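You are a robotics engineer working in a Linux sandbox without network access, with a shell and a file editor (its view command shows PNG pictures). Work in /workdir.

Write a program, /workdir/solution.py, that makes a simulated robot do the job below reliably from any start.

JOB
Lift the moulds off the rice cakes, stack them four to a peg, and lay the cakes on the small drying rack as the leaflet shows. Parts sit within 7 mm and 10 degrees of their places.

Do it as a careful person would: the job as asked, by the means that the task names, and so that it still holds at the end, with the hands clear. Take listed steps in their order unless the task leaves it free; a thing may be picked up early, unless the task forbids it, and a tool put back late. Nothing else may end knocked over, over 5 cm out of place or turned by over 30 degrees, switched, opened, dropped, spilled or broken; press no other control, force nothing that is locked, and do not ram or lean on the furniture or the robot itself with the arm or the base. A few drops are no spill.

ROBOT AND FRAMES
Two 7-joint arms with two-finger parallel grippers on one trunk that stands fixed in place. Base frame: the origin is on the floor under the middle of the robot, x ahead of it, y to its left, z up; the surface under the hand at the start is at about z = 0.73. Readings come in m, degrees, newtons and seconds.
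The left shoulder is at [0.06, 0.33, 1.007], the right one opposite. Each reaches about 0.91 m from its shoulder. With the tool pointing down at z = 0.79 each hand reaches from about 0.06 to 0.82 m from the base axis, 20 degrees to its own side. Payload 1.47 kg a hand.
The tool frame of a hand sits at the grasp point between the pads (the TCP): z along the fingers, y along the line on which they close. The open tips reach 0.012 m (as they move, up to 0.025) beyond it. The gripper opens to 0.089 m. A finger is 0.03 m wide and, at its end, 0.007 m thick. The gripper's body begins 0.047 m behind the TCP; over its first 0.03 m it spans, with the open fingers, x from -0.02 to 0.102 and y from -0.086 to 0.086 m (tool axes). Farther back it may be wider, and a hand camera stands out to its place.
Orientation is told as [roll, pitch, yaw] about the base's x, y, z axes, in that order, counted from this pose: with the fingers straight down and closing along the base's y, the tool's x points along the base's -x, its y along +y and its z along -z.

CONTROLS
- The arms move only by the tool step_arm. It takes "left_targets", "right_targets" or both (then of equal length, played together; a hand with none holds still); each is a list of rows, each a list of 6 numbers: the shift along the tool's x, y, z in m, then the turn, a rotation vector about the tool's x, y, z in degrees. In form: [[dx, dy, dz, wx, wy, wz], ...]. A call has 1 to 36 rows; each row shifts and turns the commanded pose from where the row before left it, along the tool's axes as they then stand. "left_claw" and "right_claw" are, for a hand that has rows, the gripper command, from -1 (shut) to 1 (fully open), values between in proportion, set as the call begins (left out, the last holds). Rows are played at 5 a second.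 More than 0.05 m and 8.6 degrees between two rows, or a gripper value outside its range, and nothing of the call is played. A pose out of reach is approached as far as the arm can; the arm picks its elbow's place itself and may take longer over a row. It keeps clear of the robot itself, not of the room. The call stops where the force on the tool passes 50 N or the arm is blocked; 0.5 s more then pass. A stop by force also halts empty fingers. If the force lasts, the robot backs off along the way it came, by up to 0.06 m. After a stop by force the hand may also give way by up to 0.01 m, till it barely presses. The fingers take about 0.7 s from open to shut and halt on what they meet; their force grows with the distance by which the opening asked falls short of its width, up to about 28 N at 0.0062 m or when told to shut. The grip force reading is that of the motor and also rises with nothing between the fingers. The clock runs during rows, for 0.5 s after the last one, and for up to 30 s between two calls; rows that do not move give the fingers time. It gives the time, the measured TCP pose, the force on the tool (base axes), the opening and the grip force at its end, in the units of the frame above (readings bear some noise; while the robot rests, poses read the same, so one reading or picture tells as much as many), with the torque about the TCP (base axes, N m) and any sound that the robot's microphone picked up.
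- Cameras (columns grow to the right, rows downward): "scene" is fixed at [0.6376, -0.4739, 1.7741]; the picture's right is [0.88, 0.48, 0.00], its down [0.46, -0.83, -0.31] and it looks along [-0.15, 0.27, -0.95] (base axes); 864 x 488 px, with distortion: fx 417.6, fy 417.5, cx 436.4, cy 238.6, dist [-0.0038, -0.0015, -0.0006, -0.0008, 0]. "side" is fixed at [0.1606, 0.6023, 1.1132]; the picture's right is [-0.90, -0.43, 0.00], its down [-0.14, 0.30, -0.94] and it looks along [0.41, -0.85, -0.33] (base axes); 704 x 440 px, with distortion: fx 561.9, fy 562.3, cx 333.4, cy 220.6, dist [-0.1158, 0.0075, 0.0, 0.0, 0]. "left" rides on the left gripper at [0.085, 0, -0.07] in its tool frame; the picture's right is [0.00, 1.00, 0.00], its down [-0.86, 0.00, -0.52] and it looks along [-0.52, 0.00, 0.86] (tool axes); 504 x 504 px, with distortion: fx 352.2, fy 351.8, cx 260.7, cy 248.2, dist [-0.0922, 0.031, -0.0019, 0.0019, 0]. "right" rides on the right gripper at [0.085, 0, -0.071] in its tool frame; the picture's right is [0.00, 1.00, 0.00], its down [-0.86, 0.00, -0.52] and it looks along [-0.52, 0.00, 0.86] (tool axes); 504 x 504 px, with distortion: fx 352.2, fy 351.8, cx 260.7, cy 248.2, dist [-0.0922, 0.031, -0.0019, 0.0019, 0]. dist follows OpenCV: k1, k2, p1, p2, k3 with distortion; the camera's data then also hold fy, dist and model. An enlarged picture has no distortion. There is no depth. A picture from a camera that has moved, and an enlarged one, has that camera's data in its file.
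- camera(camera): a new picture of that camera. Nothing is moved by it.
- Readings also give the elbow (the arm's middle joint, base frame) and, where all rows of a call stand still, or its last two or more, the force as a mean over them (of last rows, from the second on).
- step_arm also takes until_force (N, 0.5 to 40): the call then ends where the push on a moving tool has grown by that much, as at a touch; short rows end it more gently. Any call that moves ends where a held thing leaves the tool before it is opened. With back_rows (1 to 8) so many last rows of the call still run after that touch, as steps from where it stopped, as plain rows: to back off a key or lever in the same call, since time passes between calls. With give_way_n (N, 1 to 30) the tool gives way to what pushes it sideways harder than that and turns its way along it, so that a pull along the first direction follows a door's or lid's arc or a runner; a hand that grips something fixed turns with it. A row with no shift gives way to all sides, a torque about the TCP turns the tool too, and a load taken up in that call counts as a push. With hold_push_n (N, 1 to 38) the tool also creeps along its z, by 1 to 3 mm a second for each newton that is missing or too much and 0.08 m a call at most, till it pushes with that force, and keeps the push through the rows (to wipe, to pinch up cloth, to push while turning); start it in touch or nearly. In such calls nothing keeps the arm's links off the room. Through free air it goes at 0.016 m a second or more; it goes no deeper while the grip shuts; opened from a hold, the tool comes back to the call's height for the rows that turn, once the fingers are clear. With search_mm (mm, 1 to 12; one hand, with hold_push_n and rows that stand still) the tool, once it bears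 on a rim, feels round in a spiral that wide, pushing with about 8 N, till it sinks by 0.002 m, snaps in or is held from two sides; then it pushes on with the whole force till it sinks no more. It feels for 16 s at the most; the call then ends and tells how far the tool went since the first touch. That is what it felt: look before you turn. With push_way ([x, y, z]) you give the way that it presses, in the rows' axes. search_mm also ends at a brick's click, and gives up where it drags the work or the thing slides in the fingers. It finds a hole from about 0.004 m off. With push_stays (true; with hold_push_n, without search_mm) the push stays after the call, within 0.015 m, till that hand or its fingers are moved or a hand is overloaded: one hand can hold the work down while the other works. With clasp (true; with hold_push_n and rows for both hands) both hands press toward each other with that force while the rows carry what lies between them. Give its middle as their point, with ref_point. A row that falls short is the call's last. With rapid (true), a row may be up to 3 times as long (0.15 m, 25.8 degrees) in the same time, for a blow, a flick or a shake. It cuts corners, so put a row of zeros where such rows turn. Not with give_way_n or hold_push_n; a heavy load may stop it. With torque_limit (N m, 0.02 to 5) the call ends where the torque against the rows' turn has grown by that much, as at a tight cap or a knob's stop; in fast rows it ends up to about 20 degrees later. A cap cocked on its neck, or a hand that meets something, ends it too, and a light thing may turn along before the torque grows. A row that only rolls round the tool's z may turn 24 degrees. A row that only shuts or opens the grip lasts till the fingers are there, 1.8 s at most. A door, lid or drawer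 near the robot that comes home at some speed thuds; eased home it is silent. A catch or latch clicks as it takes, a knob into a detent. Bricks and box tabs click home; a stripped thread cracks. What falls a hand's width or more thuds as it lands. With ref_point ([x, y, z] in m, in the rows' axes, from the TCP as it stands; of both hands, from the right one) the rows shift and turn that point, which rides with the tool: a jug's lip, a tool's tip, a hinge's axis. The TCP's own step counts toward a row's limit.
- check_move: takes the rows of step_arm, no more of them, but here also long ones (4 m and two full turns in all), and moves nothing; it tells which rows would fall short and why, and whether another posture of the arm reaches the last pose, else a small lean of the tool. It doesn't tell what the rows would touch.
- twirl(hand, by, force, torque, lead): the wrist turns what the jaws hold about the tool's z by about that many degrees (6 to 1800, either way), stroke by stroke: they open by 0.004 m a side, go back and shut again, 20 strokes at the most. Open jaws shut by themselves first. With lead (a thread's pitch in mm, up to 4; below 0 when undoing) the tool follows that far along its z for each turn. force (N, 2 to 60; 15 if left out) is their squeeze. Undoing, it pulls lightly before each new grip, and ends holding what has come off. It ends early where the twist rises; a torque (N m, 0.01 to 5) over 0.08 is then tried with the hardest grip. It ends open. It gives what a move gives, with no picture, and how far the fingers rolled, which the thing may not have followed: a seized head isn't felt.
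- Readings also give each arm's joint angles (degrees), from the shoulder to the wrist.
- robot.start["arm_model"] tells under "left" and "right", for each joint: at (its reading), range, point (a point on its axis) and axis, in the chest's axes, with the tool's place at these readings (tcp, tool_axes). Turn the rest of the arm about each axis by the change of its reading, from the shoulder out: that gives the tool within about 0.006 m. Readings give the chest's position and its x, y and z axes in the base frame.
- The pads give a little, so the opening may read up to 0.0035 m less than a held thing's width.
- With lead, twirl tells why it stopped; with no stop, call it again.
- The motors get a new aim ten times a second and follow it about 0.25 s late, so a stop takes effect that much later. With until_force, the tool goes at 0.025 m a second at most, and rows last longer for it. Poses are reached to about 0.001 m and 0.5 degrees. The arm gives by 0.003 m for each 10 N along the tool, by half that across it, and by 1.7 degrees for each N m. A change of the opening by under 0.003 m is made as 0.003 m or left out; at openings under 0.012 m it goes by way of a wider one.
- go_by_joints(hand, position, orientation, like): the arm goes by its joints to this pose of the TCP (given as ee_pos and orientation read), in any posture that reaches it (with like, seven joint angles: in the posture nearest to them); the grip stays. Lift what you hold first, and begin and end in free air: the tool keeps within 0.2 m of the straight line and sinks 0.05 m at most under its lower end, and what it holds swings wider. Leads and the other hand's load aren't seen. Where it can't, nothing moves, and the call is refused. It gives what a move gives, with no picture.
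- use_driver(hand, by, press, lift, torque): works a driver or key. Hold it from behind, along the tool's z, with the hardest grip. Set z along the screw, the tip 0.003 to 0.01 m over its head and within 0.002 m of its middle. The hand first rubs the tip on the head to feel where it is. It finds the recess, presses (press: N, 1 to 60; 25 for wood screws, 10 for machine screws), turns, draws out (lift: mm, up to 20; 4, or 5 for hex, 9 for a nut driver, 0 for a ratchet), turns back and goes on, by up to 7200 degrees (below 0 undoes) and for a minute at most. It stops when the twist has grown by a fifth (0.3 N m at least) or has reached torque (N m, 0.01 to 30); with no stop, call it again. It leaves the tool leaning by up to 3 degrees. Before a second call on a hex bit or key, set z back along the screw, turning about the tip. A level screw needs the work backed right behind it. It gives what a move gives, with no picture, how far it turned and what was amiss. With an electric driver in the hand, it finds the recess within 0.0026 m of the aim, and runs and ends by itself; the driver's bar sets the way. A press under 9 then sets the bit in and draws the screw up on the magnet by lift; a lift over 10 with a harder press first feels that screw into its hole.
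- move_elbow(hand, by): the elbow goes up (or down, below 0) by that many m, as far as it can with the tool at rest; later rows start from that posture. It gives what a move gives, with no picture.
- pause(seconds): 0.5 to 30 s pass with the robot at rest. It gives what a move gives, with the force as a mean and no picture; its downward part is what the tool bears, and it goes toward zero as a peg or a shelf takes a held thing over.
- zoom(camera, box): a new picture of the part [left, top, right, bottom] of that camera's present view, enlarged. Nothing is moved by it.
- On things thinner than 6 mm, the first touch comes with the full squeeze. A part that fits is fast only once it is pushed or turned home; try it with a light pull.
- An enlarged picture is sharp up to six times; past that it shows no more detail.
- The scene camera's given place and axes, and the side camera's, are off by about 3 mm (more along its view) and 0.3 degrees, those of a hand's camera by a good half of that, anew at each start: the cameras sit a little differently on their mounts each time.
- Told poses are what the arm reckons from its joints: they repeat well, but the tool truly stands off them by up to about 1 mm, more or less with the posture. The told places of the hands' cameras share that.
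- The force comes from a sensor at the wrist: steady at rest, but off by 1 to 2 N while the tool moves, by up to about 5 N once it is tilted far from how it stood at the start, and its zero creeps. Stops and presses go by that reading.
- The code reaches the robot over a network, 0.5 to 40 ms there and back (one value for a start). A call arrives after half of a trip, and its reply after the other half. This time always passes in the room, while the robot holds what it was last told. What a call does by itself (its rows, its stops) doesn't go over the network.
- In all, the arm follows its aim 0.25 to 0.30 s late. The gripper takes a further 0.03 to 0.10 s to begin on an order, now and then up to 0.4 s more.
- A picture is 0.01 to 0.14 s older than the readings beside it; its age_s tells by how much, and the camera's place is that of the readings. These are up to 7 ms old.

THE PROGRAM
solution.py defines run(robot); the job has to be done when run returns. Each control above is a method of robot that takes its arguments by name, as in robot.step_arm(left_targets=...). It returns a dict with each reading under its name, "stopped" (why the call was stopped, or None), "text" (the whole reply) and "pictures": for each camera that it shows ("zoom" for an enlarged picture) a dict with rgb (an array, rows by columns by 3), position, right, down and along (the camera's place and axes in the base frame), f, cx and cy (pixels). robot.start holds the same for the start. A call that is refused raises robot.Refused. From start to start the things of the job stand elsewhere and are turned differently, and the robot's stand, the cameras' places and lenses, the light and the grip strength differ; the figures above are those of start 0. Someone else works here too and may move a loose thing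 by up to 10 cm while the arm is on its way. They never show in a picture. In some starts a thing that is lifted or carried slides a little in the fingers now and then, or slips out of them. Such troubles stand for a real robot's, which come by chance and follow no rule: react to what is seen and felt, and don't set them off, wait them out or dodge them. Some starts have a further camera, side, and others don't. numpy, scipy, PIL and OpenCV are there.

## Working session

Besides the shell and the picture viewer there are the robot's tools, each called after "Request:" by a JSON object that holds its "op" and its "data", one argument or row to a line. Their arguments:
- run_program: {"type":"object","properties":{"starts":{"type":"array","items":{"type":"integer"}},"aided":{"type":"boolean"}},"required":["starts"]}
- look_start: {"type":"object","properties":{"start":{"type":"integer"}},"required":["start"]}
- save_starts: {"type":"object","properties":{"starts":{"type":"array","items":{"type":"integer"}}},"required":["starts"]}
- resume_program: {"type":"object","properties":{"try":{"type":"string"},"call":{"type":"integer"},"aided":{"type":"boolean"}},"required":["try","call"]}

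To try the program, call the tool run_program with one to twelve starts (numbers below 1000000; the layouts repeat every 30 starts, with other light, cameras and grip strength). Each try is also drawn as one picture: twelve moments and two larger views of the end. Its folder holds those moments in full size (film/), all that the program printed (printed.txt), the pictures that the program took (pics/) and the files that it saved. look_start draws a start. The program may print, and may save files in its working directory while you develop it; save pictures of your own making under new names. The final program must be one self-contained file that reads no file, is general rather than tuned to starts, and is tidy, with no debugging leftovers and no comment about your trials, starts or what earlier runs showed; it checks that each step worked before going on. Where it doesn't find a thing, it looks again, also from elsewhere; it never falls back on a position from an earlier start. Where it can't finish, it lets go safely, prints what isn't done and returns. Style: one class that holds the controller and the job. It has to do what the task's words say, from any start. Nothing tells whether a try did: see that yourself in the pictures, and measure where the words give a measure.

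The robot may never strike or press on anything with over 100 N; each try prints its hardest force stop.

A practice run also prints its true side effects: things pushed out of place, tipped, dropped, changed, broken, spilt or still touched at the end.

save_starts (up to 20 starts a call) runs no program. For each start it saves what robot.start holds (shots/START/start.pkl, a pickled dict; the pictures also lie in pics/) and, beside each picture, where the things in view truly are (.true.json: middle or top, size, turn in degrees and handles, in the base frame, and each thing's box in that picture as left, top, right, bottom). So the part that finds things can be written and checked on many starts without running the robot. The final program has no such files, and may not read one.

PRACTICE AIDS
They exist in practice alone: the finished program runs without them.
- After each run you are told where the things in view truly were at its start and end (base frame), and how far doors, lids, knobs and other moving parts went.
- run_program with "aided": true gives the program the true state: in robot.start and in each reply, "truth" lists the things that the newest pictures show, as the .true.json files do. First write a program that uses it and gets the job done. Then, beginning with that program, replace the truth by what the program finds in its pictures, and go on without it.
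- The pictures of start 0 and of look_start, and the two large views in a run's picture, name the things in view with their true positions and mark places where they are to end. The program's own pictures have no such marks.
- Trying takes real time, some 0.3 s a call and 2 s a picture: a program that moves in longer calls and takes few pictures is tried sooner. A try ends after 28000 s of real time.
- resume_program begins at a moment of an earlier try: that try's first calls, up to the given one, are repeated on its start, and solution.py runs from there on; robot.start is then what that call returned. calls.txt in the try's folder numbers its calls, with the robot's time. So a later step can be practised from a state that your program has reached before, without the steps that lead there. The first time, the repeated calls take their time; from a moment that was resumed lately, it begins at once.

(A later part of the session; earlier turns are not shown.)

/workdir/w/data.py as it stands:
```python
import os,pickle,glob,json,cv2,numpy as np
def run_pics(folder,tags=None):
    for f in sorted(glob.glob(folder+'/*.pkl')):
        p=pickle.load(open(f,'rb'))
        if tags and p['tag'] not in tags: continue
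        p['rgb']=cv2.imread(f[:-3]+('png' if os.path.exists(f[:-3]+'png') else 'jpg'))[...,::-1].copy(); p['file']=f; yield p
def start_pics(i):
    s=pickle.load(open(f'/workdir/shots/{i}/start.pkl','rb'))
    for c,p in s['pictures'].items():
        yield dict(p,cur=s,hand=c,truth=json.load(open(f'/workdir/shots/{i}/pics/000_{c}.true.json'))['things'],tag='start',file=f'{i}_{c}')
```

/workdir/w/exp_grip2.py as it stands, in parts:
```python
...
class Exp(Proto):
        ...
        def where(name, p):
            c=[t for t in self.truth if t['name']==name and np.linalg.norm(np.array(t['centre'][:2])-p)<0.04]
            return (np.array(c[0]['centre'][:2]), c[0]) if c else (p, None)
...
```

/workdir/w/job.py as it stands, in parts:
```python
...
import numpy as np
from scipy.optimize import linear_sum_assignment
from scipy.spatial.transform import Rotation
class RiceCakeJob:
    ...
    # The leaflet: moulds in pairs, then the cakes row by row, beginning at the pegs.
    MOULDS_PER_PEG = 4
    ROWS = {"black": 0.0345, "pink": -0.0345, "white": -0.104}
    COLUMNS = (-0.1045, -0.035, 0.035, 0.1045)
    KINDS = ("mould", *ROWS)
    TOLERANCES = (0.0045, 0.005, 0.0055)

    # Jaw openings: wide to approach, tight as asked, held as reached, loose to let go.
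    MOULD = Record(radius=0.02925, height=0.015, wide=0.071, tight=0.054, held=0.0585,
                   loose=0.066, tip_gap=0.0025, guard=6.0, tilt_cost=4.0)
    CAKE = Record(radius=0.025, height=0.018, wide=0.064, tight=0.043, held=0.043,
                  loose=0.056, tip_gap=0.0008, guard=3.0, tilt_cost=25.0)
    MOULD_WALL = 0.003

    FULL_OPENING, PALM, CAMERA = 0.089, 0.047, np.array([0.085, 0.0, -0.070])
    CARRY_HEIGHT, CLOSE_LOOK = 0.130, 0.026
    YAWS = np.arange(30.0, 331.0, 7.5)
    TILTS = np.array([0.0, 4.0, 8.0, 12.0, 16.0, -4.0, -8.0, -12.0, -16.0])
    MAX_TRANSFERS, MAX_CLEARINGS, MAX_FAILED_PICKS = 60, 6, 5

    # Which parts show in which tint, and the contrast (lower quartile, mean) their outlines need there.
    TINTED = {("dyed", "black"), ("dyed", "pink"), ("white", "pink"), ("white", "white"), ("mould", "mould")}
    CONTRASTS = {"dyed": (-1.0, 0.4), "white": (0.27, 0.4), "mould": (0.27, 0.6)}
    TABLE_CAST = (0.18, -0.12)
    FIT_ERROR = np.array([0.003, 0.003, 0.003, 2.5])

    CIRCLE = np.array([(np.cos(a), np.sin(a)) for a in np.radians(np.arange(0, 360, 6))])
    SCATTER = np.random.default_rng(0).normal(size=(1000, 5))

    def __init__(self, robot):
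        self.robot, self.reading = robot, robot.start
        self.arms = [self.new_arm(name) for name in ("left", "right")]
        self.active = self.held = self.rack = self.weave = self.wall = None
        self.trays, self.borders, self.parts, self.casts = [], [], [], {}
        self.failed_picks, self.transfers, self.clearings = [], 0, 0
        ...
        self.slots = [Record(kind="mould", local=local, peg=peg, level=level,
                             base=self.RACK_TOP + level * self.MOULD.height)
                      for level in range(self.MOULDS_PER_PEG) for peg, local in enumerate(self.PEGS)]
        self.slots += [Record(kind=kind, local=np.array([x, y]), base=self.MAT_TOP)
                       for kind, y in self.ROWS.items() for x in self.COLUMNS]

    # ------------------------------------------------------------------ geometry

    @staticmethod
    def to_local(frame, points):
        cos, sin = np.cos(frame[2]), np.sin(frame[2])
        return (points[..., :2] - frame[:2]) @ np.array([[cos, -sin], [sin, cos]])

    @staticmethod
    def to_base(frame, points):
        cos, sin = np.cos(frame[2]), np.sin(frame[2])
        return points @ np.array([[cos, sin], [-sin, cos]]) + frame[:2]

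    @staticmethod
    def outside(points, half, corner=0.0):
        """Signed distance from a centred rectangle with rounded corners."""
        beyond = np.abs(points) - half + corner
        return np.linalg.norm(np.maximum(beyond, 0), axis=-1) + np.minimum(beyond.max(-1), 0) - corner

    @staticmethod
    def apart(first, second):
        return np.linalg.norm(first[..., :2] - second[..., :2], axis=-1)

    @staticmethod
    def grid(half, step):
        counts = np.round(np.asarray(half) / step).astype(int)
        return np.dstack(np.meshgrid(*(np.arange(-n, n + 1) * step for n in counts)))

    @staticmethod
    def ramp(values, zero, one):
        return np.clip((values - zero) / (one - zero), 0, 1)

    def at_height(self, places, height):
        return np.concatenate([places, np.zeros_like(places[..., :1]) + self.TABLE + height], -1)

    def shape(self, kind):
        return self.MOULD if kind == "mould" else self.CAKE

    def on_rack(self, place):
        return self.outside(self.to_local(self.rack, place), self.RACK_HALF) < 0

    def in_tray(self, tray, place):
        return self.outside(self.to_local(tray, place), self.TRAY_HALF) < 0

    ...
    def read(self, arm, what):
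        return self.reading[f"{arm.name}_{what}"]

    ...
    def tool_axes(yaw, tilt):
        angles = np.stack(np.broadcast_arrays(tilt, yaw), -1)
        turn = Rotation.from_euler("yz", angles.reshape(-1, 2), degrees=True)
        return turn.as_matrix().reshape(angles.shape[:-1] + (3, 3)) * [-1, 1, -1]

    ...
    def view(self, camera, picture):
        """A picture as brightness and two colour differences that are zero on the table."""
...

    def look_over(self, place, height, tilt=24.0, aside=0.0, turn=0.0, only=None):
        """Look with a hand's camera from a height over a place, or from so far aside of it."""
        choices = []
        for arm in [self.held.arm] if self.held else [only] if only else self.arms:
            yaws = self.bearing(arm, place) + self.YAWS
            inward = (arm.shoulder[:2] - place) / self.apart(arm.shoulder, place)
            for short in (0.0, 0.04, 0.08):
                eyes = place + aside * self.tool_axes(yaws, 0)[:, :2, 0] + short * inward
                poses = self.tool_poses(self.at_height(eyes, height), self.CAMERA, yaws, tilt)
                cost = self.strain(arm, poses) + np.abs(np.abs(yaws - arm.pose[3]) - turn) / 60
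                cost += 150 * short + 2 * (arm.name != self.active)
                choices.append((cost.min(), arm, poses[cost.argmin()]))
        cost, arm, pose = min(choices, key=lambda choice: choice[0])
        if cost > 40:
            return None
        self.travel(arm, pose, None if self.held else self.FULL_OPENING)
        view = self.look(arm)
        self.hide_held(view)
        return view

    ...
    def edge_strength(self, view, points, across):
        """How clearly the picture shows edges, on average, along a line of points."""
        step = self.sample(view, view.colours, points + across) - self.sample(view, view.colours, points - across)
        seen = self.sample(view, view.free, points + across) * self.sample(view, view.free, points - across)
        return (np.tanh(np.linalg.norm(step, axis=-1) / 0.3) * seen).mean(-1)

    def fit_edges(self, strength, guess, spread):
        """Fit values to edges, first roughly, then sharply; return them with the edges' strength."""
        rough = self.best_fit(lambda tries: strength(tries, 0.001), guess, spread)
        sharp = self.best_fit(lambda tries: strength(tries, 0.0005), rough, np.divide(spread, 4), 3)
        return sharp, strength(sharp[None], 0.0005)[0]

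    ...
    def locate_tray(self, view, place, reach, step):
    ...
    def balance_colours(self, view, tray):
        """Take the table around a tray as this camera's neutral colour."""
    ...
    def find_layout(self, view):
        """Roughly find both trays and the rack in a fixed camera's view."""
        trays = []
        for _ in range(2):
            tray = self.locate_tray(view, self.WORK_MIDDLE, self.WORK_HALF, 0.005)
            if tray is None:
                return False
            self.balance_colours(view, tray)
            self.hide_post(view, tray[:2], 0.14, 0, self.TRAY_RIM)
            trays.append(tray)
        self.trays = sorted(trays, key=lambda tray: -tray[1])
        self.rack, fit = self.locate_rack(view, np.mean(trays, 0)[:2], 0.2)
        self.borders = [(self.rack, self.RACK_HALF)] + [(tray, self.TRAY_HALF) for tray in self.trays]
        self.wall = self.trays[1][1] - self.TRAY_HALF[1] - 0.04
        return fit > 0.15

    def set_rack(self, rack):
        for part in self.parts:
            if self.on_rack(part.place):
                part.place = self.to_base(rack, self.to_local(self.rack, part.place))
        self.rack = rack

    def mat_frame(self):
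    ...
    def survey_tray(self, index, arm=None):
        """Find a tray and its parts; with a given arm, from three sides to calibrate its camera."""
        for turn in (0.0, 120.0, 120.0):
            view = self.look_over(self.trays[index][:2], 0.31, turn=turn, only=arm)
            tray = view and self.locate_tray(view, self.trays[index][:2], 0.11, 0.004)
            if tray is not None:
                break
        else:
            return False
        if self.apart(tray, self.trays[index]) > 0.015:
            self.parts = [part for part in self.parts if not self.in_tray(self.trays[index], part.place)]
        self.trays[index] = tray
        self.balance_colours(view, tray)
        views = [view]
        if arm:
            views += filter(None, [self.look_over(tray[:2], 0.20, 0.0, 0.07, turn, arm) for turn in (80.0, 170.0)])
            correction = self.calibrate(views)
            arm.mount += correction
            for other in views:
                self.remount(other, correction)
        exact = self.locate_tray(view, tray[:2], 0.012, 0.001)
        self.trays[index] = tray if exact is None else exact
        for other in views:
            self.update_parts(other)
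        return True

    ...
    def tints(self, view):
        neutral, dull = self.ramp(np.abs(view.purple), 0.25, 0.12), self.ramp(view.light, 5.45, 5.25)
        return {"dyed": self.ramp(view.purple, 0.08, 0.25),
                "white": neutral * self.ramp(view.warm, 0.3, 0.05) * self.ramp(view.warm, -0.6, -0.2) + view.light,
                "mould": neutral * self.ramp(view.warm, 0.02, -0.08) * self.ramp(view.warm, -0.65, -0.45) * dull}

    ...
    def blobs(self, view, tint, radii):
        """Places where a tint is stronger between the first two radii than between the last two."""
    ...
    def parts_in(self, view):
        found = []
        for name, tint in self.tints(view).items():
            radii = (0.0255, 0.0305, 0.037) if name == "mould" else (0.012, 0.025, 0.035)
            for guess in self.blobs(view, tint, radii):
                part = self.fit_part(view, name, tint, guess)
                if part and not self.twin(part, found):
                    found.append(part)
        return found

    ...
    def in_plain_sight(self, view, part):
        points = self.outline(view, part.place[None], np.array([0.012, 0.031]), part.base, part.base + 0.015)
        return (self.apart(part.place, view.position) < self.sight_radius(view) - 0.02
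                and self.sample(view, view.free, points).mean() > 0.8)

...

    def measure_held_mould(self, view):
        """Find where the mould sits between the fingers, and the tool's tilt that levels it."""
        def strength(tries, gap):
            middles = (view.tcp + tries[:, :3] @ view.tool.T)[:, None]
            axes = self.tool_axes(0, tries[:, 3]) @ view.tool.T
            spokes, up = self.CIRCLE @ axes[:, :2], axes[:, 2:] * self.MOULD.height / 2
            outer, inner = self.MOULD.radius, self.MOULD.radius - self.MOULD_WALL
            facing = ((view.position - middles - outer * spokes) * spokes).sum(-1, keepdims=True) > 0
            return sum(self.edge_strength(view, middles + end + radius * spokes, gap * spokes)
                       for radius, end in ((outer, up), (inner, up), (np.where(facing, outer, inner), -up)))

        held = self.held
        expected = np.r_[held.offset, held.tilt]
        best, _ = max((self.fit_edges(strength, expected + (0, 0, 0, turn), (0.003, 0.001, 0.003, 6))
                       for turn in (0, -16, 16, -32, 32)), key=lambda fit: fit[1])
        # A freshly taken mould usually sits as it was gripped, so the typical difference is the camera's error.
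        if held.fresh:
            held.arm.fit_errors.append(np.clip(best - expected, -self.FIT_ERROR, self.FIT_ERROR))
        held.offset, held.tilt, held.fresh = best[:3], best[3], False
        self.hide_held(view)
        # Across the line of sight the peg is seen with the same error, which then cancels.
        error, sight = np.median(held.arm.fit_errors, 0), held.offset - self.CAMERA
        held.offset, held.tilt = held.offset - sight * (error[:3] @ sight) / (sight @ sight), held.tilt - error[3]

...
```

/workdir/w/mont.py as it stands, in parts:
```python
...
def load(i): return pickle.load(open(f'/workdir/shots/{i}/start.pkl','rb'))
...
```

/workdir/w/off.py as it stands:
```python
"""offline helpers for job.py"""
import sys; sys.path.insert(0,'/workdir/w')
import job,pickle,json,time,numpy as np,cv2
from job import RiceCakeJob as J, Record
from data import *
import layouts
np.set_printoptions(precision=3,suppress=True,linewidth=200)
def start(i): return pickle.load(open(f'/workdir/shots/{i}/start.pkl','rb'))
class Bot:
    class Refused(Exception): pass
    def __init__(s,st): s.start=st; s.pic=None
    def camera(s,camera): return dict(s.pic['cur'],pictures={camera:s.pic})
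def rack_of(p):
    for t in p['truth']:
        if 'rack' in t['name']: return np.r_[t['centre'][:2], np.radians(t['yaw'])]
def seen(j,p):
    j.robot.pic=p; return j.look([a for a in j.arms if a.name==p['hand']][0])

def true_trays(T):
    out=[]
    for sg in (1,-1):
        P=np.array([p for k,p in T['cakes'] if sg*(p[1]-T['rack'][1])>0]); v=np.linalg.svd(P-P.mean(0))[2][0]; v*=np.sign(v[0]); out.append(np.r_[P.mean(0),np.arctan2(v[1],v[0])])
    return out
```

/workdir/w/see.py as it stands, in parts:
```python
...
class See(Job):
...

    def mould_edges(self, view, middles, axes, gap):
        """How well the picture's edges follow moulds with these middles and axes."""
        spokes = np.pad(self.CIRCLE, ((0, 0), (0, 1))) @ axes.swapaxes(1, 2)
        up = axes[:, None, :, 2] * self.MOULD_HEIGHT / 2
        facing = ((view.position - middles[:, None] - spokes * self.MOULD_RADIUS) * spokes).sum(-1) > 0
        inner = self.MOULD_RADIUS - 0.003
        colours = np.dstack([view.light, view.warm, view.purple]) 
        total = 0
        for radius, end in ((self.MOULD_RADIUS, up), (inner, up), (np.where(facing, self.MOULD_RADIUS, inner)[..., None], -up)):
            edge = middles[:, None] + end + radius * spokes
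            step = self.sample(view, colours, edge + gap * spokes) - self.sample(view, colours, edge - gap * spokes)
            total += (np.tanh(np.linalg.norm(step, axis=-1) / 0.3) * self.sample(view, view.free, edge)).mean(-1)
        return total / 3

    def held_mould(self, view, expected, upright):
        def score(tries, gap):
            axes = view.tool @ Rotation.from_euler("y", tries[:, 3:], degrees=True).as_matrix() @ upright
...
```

```bash
cd /workdir/w; python3 - <<'E'
s=open('job.py').read()
old=s[s.index('    def measure_held_mould'):s.index('        held = self.held\n        expected')]
new='''    def mould_edges(self, view, middles, axes, gap):
        """How well the rims of moulds, given by their middles and axes, fit the picture's edges."""
        middles, spokes = middles[:, None], self.CIRCLE @ axes[..., :2, :]
        up = axes[..., 2:, :] * self.MOULD.height / 2
        outer, inner = self.MOULD.radius, self.MOULD.radius - self.MOULD_WALL
        facing = ((view.position - middles - outer * spokes) * spokes).sum(-1, keepdims=True) > 0
        return sum(self.edge_strength(view, middles + end + radius * spokes, gap * spokes)
                   for radius, end in ((outer, up), (inner, up), (np.where(facing, outer, inner), -up)))

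    def measure_held_mould(self, view):
        """Find where the mould sits between the fingers, and the tool's tilt that levels it."""
        def strength(tries, gap):
            axes = self.tool_axes(0, tries[:, 3]) @ view.tool.T
            return self.mould_edges(view, view.tcp + tries[:, :3] @ view.tool.T, axes, gap)

'''
s=s.replace(old,new); open('job.py','w').write(s)
E
cat > u18.py <<'E'
from off import *
import glob
from multiprocessing import Pool
np.set_printoptions(precision=1)
def ring(j,v,g):
    c=j.at_height(g,.0105); ray=c-v.position
    mid=lambda P:c+np.pad(P[:,:2],((0,0),(0,1)))+P[:,2:]*ray
    b,s=j.fit_edges(lambda P,gap:j.mould_edges(v,mid(P),np.eye(3),gap),(0,0,0),(.002,.002,.03))
    return mid(b[None])[0],s
def one(d):
    i=int(d.split('start')[1]); R={'left':[],'right':[]}
    for p in run_pics(d,('look_over','approach')):
        n=int(p['file'].split('/')[-1][:3])
        if n>50: break
        j=J(Bot(start(i%30))); vars(j).update(p['state'])
        for a in j.arms: a.mount=np.zeros(6)
        v=seen(j,p); T=j.tints(v)['mould']
        for g in j.blobs(v,T,(0.0255, 0.0305, 0.037)):
            if any(j.in_tray(t,g) for t in j.trays) and j.in_plain_sight(v,Record(place=g,base=.003)):
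                m,s=ring(j,v,g)
                t=[np.array(t['centre']) for t in p['truth'] if 'mould' in t['name'] and j.apart(np.array(t['centre']),g)<.015]
                if s>1: R[p['hand']].append((n,v.position,v.tool,v.axes,m,s,t[0] if t else None))
    return i,R
if __name__=='__main__':
    pickle.dump(dict(Pool(2).map(one,sorted(glob.glob('/workdir/runs/01[34]_start*')))),open('rings.pkl','wb'))
E
time python3 u18.py; cat > u19.py <<'E'
from off import *
np.set_printoptions(precision=1)
D=pickle.load(open('rings.pkl','rb')); ALL=[]
for i,R in D.items():
  for h,L in R.items():
    if len(L)<15: continue
    for nf in (7,):
        A,b,K=[np.eye(7)*[.03,.03,.03,.02,.02,.02,.005]],[np.zeros(7)],[]
        for n,pos,tool,ax,m,s,t in L:
            ray=m-pos; M=np.column_stack([ax.T,np.cross(ax,ray).T,ax[2]*(ray@ax[2])])
            dz=.7405-m[2]; flat=m+ray*dz/ray[2]
            w=.25*.2/np.linalg.norm(ray)
            A.append(M[2:]*w); b.append([dz*w]); K.append(0)
            if t is not None: A.append(M[:2]-np.outer(ray[:2]/ray[2],M[2])); b.append((t-flat)[:2]); K+=[1,1]
        A,b,K=np.vstack(A),np.concatenate(b),np.array(K); x=np.linalg.lstsq(A,b,rcond=None)[0]; r=(A@x-b)[7:]
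        print(i,h[0],len(L),'fit %.2f'%np.mean([l[5] for l in L]),x*1000,'res xy %.2f z %.2f'%(r[K==1].std()*1000,r[K==0].std()*4000)); ALL.append(x*1000)
print(np.mean(ALL,0),np.std(ALL,0))
E
python3 u19.py
```

```text
10 r 47 fit 2.13 [ 1.2  1.1 -3.1 -1.1 -1.7  1.2 -2.1] res xy 0.68 z 4.57
11 r 41 fit 2.05 [ 1.3  0.   0.1 -3.2  6.  -3.4  5.8] res xy 0.54 z 3.69
12 r 36 fit 2.09 [-0.1 -1.5 -1.  -3.9  3.3 -5.4 12.9] res xy 0.81 z 2.71
13 r 42 fit 2.21 [ 1.1  1.1  0.5 -0.1  0.9  2.7 -0.2] res xy 0.79 z 2.77
14 r 43 fit 2.19 [-0.2 -1.3 -1.8 -5.5 -1.3 -1.4  0.8] res xy 0.51 z 2.44
15 r 39 fit 2.14 [  2.4  -2.7   4.1  -2.4  -5.4   0.4 -19.8] res xy 1.19 z 3.96
16 r 43 fit 2.21 [-1.6  1.9  4.6  2.1  4.5  4.4 -5.1] res xy 1.06 z 3.74
9 r 41 fit 2.04 [ -0.2   2.7   7.5   8.1   0.8   2.  -23.3] res xy 0.71 z 5.46
17 r 41 fit 2.13 [-1.6 -1.3 -1.4 -4.6  2.6  0.3 12.4] res xy 0.80 z 4.24
18 r 42 fit 2.18 [ 1.5 -1.9 -0.4 -6.7  1.7 -2.5  4.4] res xy 0.64 z 2.79
19 r 41 fit 2.25 [-0.7 -0.6  0.1 -2.6 -1.7 -4.   7.4] res xy 0.49 z 4.00
20 l 15 fit 2.13 [ 1.   0.9  6.4  3.1 -2.8  3.2 -9.7] res xy 0.26 z 3.28
20 r 40 fit 2.21 [ -2.6   1.3   4.1   1.1   1.6   0.7 -10.8] res xy 0.84 z 2.69
21 r 45 fit 2.17 [-2.5 -1.1 -0.6  0.7  0.8  0.2 -1.5] res xy 1.10 z 4.89
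22 r 159 fit 1.96 [-0.8 -3.2  3.9 -8.6  0.1 -1.   7.4] res xy 1.19 z 6.77
23 r 43 fit 2.25 [ 0.2 -1.4 -1.9 -4.8  5.9  0.1  2.1] res xy 0.73 z 1.99
24 r 42 fit 2.05 [  1.3  -0.1  -0.   -0.4  -3.1  -5.6 -17.5] res xy 0.60 z 2.73
[-0.  -0.4  1.2 -1.7  0.7 -0.5 -2.2] [ 1.4  1.6  3.1  3.9  3.1  2.8 10.6]
real	1m10.437s
user	2m6.103s
sys	0m0.926s
```

```bash
cd /workdir/w; python3 - <<'E'
from off import *
np.set_printoptions(precision=1)
D=pickle.load(open('rings.pkl','rb'))
for i in (22,23,9):
    by={}
    for n,pos,tool,ax,m,s,t in D[i]['right']: by.setdefault(n,[pos[2]-.73]).append((round(float(m[2]-.7405)*1000,1),round(float(s),2)))
    for n in list(by)[:12]: print(i,n,round(by[n][0],2),by[n][1:])
E
```

```text
22 4 0.31 [(10.7, 2.01), (9.7, 2.3), (9.0, 2.16), (12.1, 1.98)]
22 5 0.2 [(8.6, 2.47), (7.1, 2.36), (7.8, 2.15), (8.2, 1.85)]
22 6 0.2 [(8.8, 2.19), (8.9, 2.37)]
22 7 0.4 [(-19.7, 1.02)]
22 8 0.21 [(7.1, 1.92), (8.8, 2.42), (7.1, 1.19)]
22 9 0.13 [(8.3, 2.54)]
22 10 0.31 [(10.8, 2.19), (8.8, 2.34), (8.6, 2.21), (11.2, 1.78)]
22 11 0.31 [(11.4, 2.08), (12.1, 2.46), (9.2, 2.19), (11.3, 1.75), (-25.4, 1.41)]
22 12 0.31 [(11.3, 2.02), (9.7, 2.28), (9.4, 2.23), (11.9, 1.96), (-23.1, 1.48)]
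22 14 0.31 [(-24.8, 1.46), (11.6, 1.56), (8.8, 2.07), (9.3, 2.03), (11.2, 1.82)]
22 17 0.31 [(9.2, 2.13), (-21.7, 1.49)]
22 18 0.31 [(-10.7, 1.62), (-8.6, 1.22), (-9.8, 1.4), (-20.1, 1.49)]
23 4 0.31 [(3.0, 2.22), (1.6, 2.47), (1.8, 2.42), (2.5, 2.2)]
23 5 0.2 [(0.6, 2.74), (0.2, 2.58), (1.7, 2.18)]
23 6 0.2 [(-0.9, 2.16), (0.4, 2.33), (-1.5, 2.51), (1.3, 2.66)]
23 7 0.4 [(-3.6, 1.64), (3.8, 1.47), (-20.8, 1.35)]
23 8 0.19 [(0.5, 2.34), (-0.1, 2.45), (0.3, 2.52)]
23 9 0.12 [(-0.5, 1.7), (-0.8, 2.45)]
23 13 0.21 [(0.1, 2.08), (0.7, 2.52), (0.1, 2.42)]
23 14 0.13 [(-1.4, 2.33), (-0.8, 2.42)]
23 18 0.2 [(0.3, 1.54), (-0.4, 2.44)]
23 19 0.13 [(-0.5, 2.52)]
23 23 0.21 [(-10.6, 1.54), (-0.8, 2.22), (-1.1, 2.62)]
23 24 0.13 [(-0.8, 2.63)]
9 4 0.31 [(6.3, 2.11), (5.4, 2.45), (3.9, 2.26), (6.6, 2.11)]
9 5 0.2 [(3.4, 2.66), (2.1, 2.56), (3.5, 2.1), (-14.5, 1.48)]
9 6 0.2 [(3.0, 1.97), (3.2, 2.25), (2.5, 2.41), (3.8, 2.61)]
9 7 0.4 [(-5.6, 1.52), (9.4, 1.29), (-12.6, 1.35)]
9 8 0.2 [(2.8, 2.3), (3.7, 2.13), (2.7, 1.76)]
9 9 0.13 [(2.8, 2.2)]
9 24 0.19 [(2.9, 2.35), (-18.9, 1.12), (-5.3, 2.07)]
9 25 0.11 [(2.2, 2.37)]
9 29 0.21 [(-9.8, 1.15), (3.7, 2.32)]
9 30 0.14 [(3.0, 2.47)]
9 34 0.21 [(2.8, 2.41), (3.8, 1.91)]
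9 35 0.14 [(3.2, 2.48)]
```

```bash
cd /workdir/w; sed -i 's/        for n,pos,tool,ax,m,s,t in L:/        for n,pos,tool,ax,m,s,t in [l for l in L if l[5]>1.85]:/' u19.py; python3 u19.py
```

```text
10 r 47 fit 2.13 [ 1.9  0.7 -4.3 -3.1 -8.   6.6  9.4] res xy 0.65 z 0.63
11 r 41 fit 2.05 [ 2.   0.1 -0.6 -2.6  1.7  0.5 14.2] res xy 0.55 z 0.75
12 r 36 fit 2.09 [ 0.7 -0.9  0.7 -0.5 -2.  14.9  8.1] res xy 0.58 z 0.59
13 r 42 fit 2.21 [ 0.6  2.8 -0.   8.6  2.7  3.3  7.8] res xy 0.67 z 0.75
14 r 43 fit 2.19 [-0.8 -1.9 -1.9 -8.6  2.4 -2.4  1.1] res xy 0.52 z 0.75
15 r 39 fit 2.14 [  2.   -2.4  -1.7  -0.4  -2.7 -13.5  15.1] res xy 1.23 z 0.69
16 r 43 fit 2.21 [-2.3  1.2  3.7 -0.8  8.6  0.7  0.8] res xy 1.08 z 1.51
9 r 41 fit 2.04 [-0.6  2.1  2.6  5.   3.3 -3.1  9.5] res xy 0.67 z 1.46
17 r 41 fit 2.13 [ -1.3  -2.9  -4.1 -12.8   1.6  -3.7  28.2] res xy 0.77 z 1.95
18 r 42 fit 2.18 [ 1.3 -2.3 -0.1 -8.7  3.1 -2.4  5.8] res xy 0.65 z 0.87
19 r 41 fit 2.25 [-1.3 -0.3  2.3 -1.   1.7 -4.1  1.9] res xy 0.34 z 0.60
20 l 15 fit 2.13 [ 1.3  1.2  4.7  4.5 -4.3  2.8  0.8] res xy 0.30 z 0.91
20 r 40 fit 2.21 [-3.1  2.9  2.8 10.6  6.3 -6.1  1.1] res xy 0.79 z 1.59
21 r 45 fit 2.17 [-3.2 -0.7 -2.3  2.7  4.5 -0.6 11.8] res xy 1.15 z 2.14
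22 r 159 fit 1.96 [ -1.1  -3.9   6.2 -10.6   2.7  -5.8   7.3] res xy 0.86 z 1.60
23 r 43 fit 2.25 [ 1.4 -0.3 -4.1  0.5 -1.8  5.5 17.9] res xy 0.65 z 0.80
24 r 42 fit 2.05 [  0.7  -0.4  -3.5  -2.    0.8 -10.6   3.9] res xy 0.61 z 0.91
[-0.1 -0.3  0.  -1.1  1.2 -1.1  8.5] [1.7 1.9 3.2 6.3 3.9 6.5 7.1]
```

```bash
cd /workdir/w; python3 - <<'E'
s=open('job.py').read()
old=s[s.index('    @staticmethod\n    def remount'):s.index('    def look_over')]
new='''    @staticmethod
    def remount(view, mount):
        """Correct a view by a shift and a turn of its camera, given in the camera's axes."""
        view.position = view.position + mount[:3] @ view.axes
        view.axes = Rotation.from_rotvec(mount[3:] @ view.axes).apply(view.axes)

    def rims_in(self, view):
        """The moulds on a tray's floor: their places, how high they seem by their size, and how both
        would change with the camera's shift and turn."""
        for guess in self.blobs(view, self.tints(view)["mould"], self.MOULD.bands):
            middle = self.at_height(guess, self.TRAY_FLOOR + self.MOULD.height / 2)
            ray = middle - view.position
            ways = np.vstack([np.eye(3)[:2], ray / ray[2]])
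            shift, fit = self.fit_edges(
                lambda tries, gap: self.mould_edges(view, middle + tries @ ways, np.eye(3), gap),
                np.zeros(3), (0.002, 0.002, 0.007))
            if fit > 1.8:
                motion = np.linalg.solve(ways.T, np.vstack([view.axes, np.cross(view.axes, ray)]).T)
                yield Record(place=guess + shift[:2], height=shift[2], drift=motion[:2], rise=motion[2])

    def calibrate(self, views):
        """The camera's shift and turn that make its views agree on the moulds' places and size."""
        rims = [rim for view in views for rim in self.rims_in(view)]
        pairs = [pair for pair in combinations(rims, 2) if self.apart(pair[0].place, pair[1].place) < 0.02]

        def misses(mount):
            return np.hstack([0.5 * mount / self.MOUNT_SPREAD,
                              *(400 * (rim.height + rim.rise @ mount) for rim in rims),
                              *(1000 * (a.place - b.place + (a.drift - b.drift) @ mount) for a, b in pairs)])

        return least_squares(misses, np.zeros(6), loss="soft_l1").x

'''
s=s.replace(old,new)
s=s.replace("from scipy.optimize import linear_sum_assignment","from scipy.optimize import least_squares, linear_sum_assignment")
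s=s.replace('''    MOULD = Record(radius=0.02925, height=0.015, wide=0.071, tight=0.054, held=0.0585,
                   loose=0.066, tip_gap=0.0025, guard=6.0, tilt_cost=4.0)
    CAKE = Record(radius=0.025, height=0.018, wide=0.064, tight=0.043, held=0.043,
                  loose=0.056, tip_gap=0.0008, guard=3.0, tilt_cost=25.0)
''','''    MOULD = Record(radius=0.0295, height=0.015, wide=0.071, tight=0.054, held=0.0585, loose=0.066,
                   tip_gap=0.0025, guard=6.0, tilt_cost=4.0, bands=(0.0255, 0.0305, 0.037))
    CAKE = Record(radius=0.025, height=0.018, wide=0.064, tight=0.043, held=0.043, loose=0.056,
                  tip_gap=0.0008, guard=3.0, tilt_cost=25.0, bands=(0.012, 0.025, 0.035))
''')
s=s.replace('''            radii = (0.0255, 0.0305, 0.037) if name == "mould" else (0.012, 0.025, 0.035)
            for guess in self.blobs(view, tint, radii):
''','''            for guess in self.blobs(view, tint, self.shape(name).bands):
''')
s=s.replace('''    FIT_ERROR = np.array([0.003, 0.003, 0.003, 2.5])
''','''    FIT_ERROR = np.array([0.003, 0.003, 0.003, 2.5])
    MOUNT_SPREAD = np.array([0.0018, 0.0018, 0.0032, 0.003, 0.003, 0.003])
''')
s=s.replace('''        if self.apart(tray, self.trays[index]) > 0.015:
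            self.parts = [part for part in self.parts if not self.in_tray(self.trays[index], part.place)]
        self.trays[index] = tray
        self.balance_colours(view, tray)
        views = [view]
        if arm:
            views += filter(None, [self.look_over(tray[:2], 0.20, 0.0, 0.07, turn, arm) for turn in (80.0, 170.0)])
            correction = self.calibrate(views)
            arm.mount += correction
            for other in views:
                self.remount(other, correction)
        exact = self.locate_tray(view, tray[:2], 0.012, 0.001)
        self.trays[index] = tray if exact is None else exact
''','''        self.balance_colours(view, tray)
        views = [view]
        if arm:
            views += filter(None, [self.look_over(tray[:2], 0.20, 0.0, 0.07, turn, arm) for turn in (80.0, 170.0)])
            correction = self.calibrate(views)
            arm.mount += correction
            for other in views:
                self.remount(other, correction)
        for reach, step in ((0.06, 0.004), (0.012, 0.001)):
            closer = self.locate_tray(view, tray[:2], reach, step)
            tray = tray if closer is None else closer
        if self.apart(tray, self.trays[index]) > 0.015:
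            self.parts = [part for part in self.parts if not self.in_tray(self.trays[index], part.place)]
        self.trays[index] = tray
''')
open('job.py','w').write(s)
E
cat > u20.py <<'E'
from off import *
import glob
from multiprocessing import Pool
np.set_printoptions(precision=1)
def one(d):
    i=int(d.split('start')[1]); out=[]; txt=''
    P=list(p for p in run_pics(d,('look_over','approach')) if int(p['file'].split('/')[-1][:3])<=60)
    for h,pp in (('left',P[:3]),('right',P[3:6])):
        j=J(Bot(start(i%30))); vars(j).update(P[6]['state'])
        for a in j.arms: a.mount=np.zeros(6)
        arm=[a for a in j.arms if a.name==h][0]
        V=[seen(j,p) for p in pp]; n=[len(list(j.rims_in(v))) for v in V]; t=time.time(); arm.mount=j.calibrate(V); t=time.time()-t
        v=seen(j,pp[0]); tr=j.locate_tray(v,j.trays[h=='right'][:2],.06,.004)
        E=[];Z=[]
        for p in P[6:]:
            if p['hand']!=h or p['tag']!='approach': continue
            v=seen(j,p); tm=[np.array(t['centre'][:2]) for t in p['truth'] if 'mould' in t['name']]
            for r in j.rims_in(v):
                if not any(j.in_tray(t,r.place) for t in j.trays): continue
                Z.append(r.height); E+=[r.place-c for c in tm if j.apart(c,r.place)<.012]
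        E,Z=np.array(E).reshape(-1,2)*1000,np.array(Z)*1000
        txt+=f'{i} {h[0]} {n} {arm.mount*1000} {t:.1f}s tray {tr[2]:.2f} '+(f'xy n{len(E)} rms {np.sqrt((E**2).sum(1).mean()):.2f} z {np.median(Z):.1f}' if len(E) else '')+'\n'
    return txt
for t in Pool(2).imap(one,sorted(glob.glob('/workdir/runs/01[34]_start*'))): print(t,end='',flush=True)
E
time python3 u20.py
```

```text
10 l [4, 4, 4] [ 1.4 -1.1 -3.7 -6.6  1.4 -1.7] 2.0s tray 0.00 
10 r [4, 4, 4] [-1.1  1.2 -3.5 -2.9  4.1 -2.1] 1.9s tray -0.10 xy n16 rms 1.89 z 0.1
11 l [3, 3, 4] [ 0.2 -1.4  0.7 -3.7 -0.7  0.3] 1.7s tray -0.08 
11 r [4, 3, 4] [  1.1  -2.6   0.6 -13.8   4.5  -2. ] 1.7s tray 0.00 xy n12 rms 1.38 z -0.1
12 l [3, 3, 4] [ 0.4 -0.9 -1.4  0.  -0.9  0.1] 1.6s tray 0.00 
12 r [4, 3, 4] [-0.2 -1.2  0.7 -2.7  4.2 -0.3] 1.3s tray 0.00 xy n11 rms 0.94 z 0.2
13 l [3, 3, 4] [-0.7 -0.3 -0.1 -1.2 -1.   0.1] 1.7s tray -0.21 
13 r [4, 3, 4] [ 0.2 -0.2 -0.4 -3.2  4.9 -0.4] 1.4s tray 0.00 xy n18 rms 1.45 z -0.2
14 l [4, 3, 4] [-1.6 -1.3 -2.5 -2.5  1.9 -0.3] 2.0s tray -0.03 
14 r [4, 4, 4] [ 1.3 -0.8 -1.7 -4.9 -4.5  0.4] 1.5s tray 0.10 xy n14 rms 1.22 z -0.2
15 l [4, 3, 4] [ 0.2  1.1 -4.9 -1.4  0.3  0.1] 1.8s tray -0.10 
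15 r [4, 3, 4] [ 0.3 -1.1 -1.1  0.2 -0.4  0.4] 1.9s tray 0.00 xy n13 rms 2.77 z 0.5
16 l [3, 3, 4] [-0.7 -1.6  0.1 -3.6  2.8  0.2] 1.7s tray -0.18 
16 r [4, 3, 4] [0.3 1.5 3.6 1.3 3.6 0.1] 1.8s tray -0.05 xy n15 rms 2.30 z -0.0
9 l [4, 3, 4] [-0.8 -1.9  0.5 -6.6  0.2 -1.2] 1.6s tray -0.05 
9 r [4, 3, 4] [-0.9 -0.4  2.2 -5.8  4.  -1.5] 1.8s tray -0.13 xy n13 rms 1.52 z 0.2
17 l [4, 3, 4] [ 1.8  0.1  1.1  0.6  2.5 -0.9] 1.7s tray -0.08 xy n2 rms 1.02 z 0.0
17 r [4, 3, 4] [-0.7 -0.4  1.7 -4.   2.5 -0.5] 1.9s tray -0.13 xy n14 rms 1.88 z -0.0
18 l [4, 3, 4] [ 0.5  1.5  0.  -1.2 -0.1 -0.9] 1.9s tray -0.26 
18 r [4, 4, 4] [ 0.6 -1.1  0.1 -5.1  5.6 -0.5] 1.8s tray 0.21 xy n14 rms 1.28 z -0.1
19 l [4, 4, 4] [ 1.1 -0.4 -1.4 -2.7 -1.2 -0.2] 1.6s tray -0.05 
19 r [4, 3, 4] [-0.3 -0.3  1.9 -0.9 -2.8  1.1] 1.5s tray 0.00 xy n17 rms 1.23 z -0.3
20 l [4, 3, 4] [0.3 0.7 3.8 1.8 0.2 0.4] 1.6s tray -0.08 xy n2 rms 0.66 z 0.1
20 r [4, 3, 4] [-0.6  0.   0.7 -1.2 -4.4  0.5] 1.6s tray 0.05 xy n14 rms 2.12 z 0.4
21 l [3, 3, 4] [-0.5  0.6  1.7  0.8  7.3 -1.2] 1.6s tray 0.10 
21 r [4, 3, 4] [-1.4 -2.5 -0.8 -6.3  1.7  0.4] 1.8s tray 0.00 xy n16 rms 2.14 z -0.0
22 l [4, 3, 4] [ 1.1  1.3 -0.6 -3.   2.7 -0.2] 2.1s tray 0.13 
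22 r [4, 4, 2] [ 0.2 -2.3  6.8 -2.4  0.4 -1.2] 2.4s tray -0.08 xy n22 rms 1.52 z -0.0
23 l [4, 3, 4] [-0.4  1.4 -2.6  0.9 -1.9 -0.1] 1.8s tray 0.05 
23 r [4, 3, 4] [ 0.1 -1.1 -1.5 -5.5  6.1  0.4] 1.8s tray -0.16 xy n16 rms 1.09 z -0.5
24 l [4, 4, 4] [ 0.9  1.2  1.6  1.4  0.9 -3.3] 1.5s tray 0.18 
24 r [4, 3, 4] [ 0.3 -1.  -4.1 -4.1 -0.5 -0.6] 1.7s tray -0.10 xy n14 rms 1.50 z 0.6
real	1m55.442s
user	3m37.197s
sys	0m0.622s
```

```bash
cd /workdir/w; cat > u21.py <<'E'
from off import *
import glob
R=[]
for d in sorted(glob.glob('/workdir/runs/01[34]_start*')):
    for f in sorted(glob.glob(d+'/*.pkl')):
        p=pickle.load(open(f,'rb')); c=p['cur']; a=[a for a in p['state']['arms'] if a.name==p['hand']][0]
        w=np.array(c[a.name+'_ee_pos'])-a.hand_length*a.axes[:,2]-a.shoulder
        R.append(np.r_[np.hypot(*w[:2]),w[2],c[a.name+'_elbow'],c[a.name+'_joint angles'][3],p['tag']=='look_over',d.endswith('22'),a.pose[:3]])
R=np.array(R); print(a.hand_length,a.wrist_offset,a.stretch)
for lo in np.arange(.05,.45,.025):
    m=(R[:,0]>=lo)&(R[:,0]<lo+.025)
    if m.any(): print('%.3f'%lo,m.sum(),'look',int(R[m,6].sum()),'s22',int(R[m,7].sum()),'elbow min x %.2f min z %.2f J4max %.0f'%(R[m,2].min(),R[m,4].min(),R[m,5].max()),'tcp min x %.2f'%R[m,8].min())
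E
python3 u21.py; cat u1.py
```

```text
0.24657038999999997 0.07690027812204521 0.6487734815598303
0.075 1 look 1 s22 1 elbow min x -0.17 min z 0.98 J4max 179 tcp min x 0.20
0.175 1 look 1 s22 1 elbow min x -0.23 min z 0.99 J4max 164 tcp min x 0.17
0.200 4 look 4 s22 4 elbow min x -0.23 min z 0.95 J4max 161 tcp min x 0.13
0.225 7 look 1 s22 1 elbow min x -0.11 min z 1.20 J4max 175 tcp min x 0.19
0.250 26 look 13 s22 13 elbow min x -0.18 min z 1.17 J4max 170 tcp min x 0.28
0.275 56 look 30 s22 24 elbow min x -0.17 min z 1.14 J4max 167 tcp min x 0.27
0.300 65 look 16 s22 18 elbow min x -0.12 min z 1.22 J4max 162 tcp min x 0.31
0.325 50 look 7 s22 2 elbow min x -0.03 min z 1.23 J4max 157 tcp min x 0.30
0.350 77 look 10 s22 26 elbow min x -0.01 min z 1.25 J4max 153 tcp min x 0.31
0.375 124 look 15 s22 17 elbow min x 0.01 min z 1.24 J4max 148 tcp min x 0.25
0.400 115 look 21 s22 11 elbow min x 0.03 min z 1.26 J4max 143 tcp min x 0.36
0.425 132 look 21 s22 17 elbow min x 0.07 min z 1.24 J4max 138 tcp min x 0.33
from off import *
import collections
class P(J):
    def move(s,arm,*g,**k):
        for q in g:
            path=arm.pose+np.linspace(0,1,15)[:,None]*(q-arm.pose); s.minhead=min(s.minhead,s.headroom(path).min()); arm.pose=q
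        return True
    def raise_elbow(s,a): pass
    def look(s,a): return Record()
    def hide_held(s,v): pass
for i in map(int,sys.argv[1:]):
    st=start(i); j=P(Bot(st)); T=layouts.truth(i); t0=time.time(); j.minhead=1
    ok=j.find_layout(j.view('scene',st['pictures']['scene'])); e=((j.rack[:2]-T['rack'][:2])*1000).round(),round((np.degrees(j.rack[2]-T['rack'][2])+180)%360-180)
    j.rack=T['rack']; j.trays=true_trays(T); j.borders=[(j.rack,j.RACK_HALF)]+[(t,j.TRAY_HALF) for t in j.trays]
    j.parts=[Record(kind=k,shape=j.shape(k),place=p,base=.003,doubt=1) for k,p in T['cakes']+[('mould',p) for p in T['rings']]]
    lo=[j.look_over(j.trays[k][:2],.31,only=j.arms[k]) is not None for k in(0,1)]+[j.look_over(j.rack[:2],.4) is not None]; out=[]
    while True:
        r=next(filter(None,(j.plan(k) for k in j.KINDS if j.open_slots(k))),None)
        if not r: break
        j.travel(r.arm,j.raised(r.pose)); j.parts=[p for p in j.parts if p is not r.part]
        j.held=Record(arm=r.arm,kind=r.part.kind,shape=r.part.shape,offset=j.grip_offsets(r.part.shape,r.pose[4]),tilt=r.pose[4])
        q=j.put_pose(j.spot(r.slot)); j.travel(r.arm,j.raised(q)); j.held=None
        out.append(f"{r.arm.name[0].upper() if r.arm.name=='left' else ''}{r.part.kind[0]}{r.pose[4]:.0f}" if r.pose[4] else r.part.kind[0] if r.arm.name=='right' else 'L'+r.part.kind[0])
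        if r.cost>18: out[-1]+=f'({r.cost:.0f})'
        if r.part.kind=='mould':
            j.stacks[r.slot.peg]+=1
            if j.look_over(j.spot(r.slot).place,.205,0.,.14) is None: out[-1]+='!'
        else: r.part.place=j.spot(r.slot).place; r.part.base=.014; j.parts.append(r.part)
    print(i,all(lo),len(out),' '.join(out),f'head {j.minhead:.3f} {time.time()-t0:.0f}s',flush=True)
```

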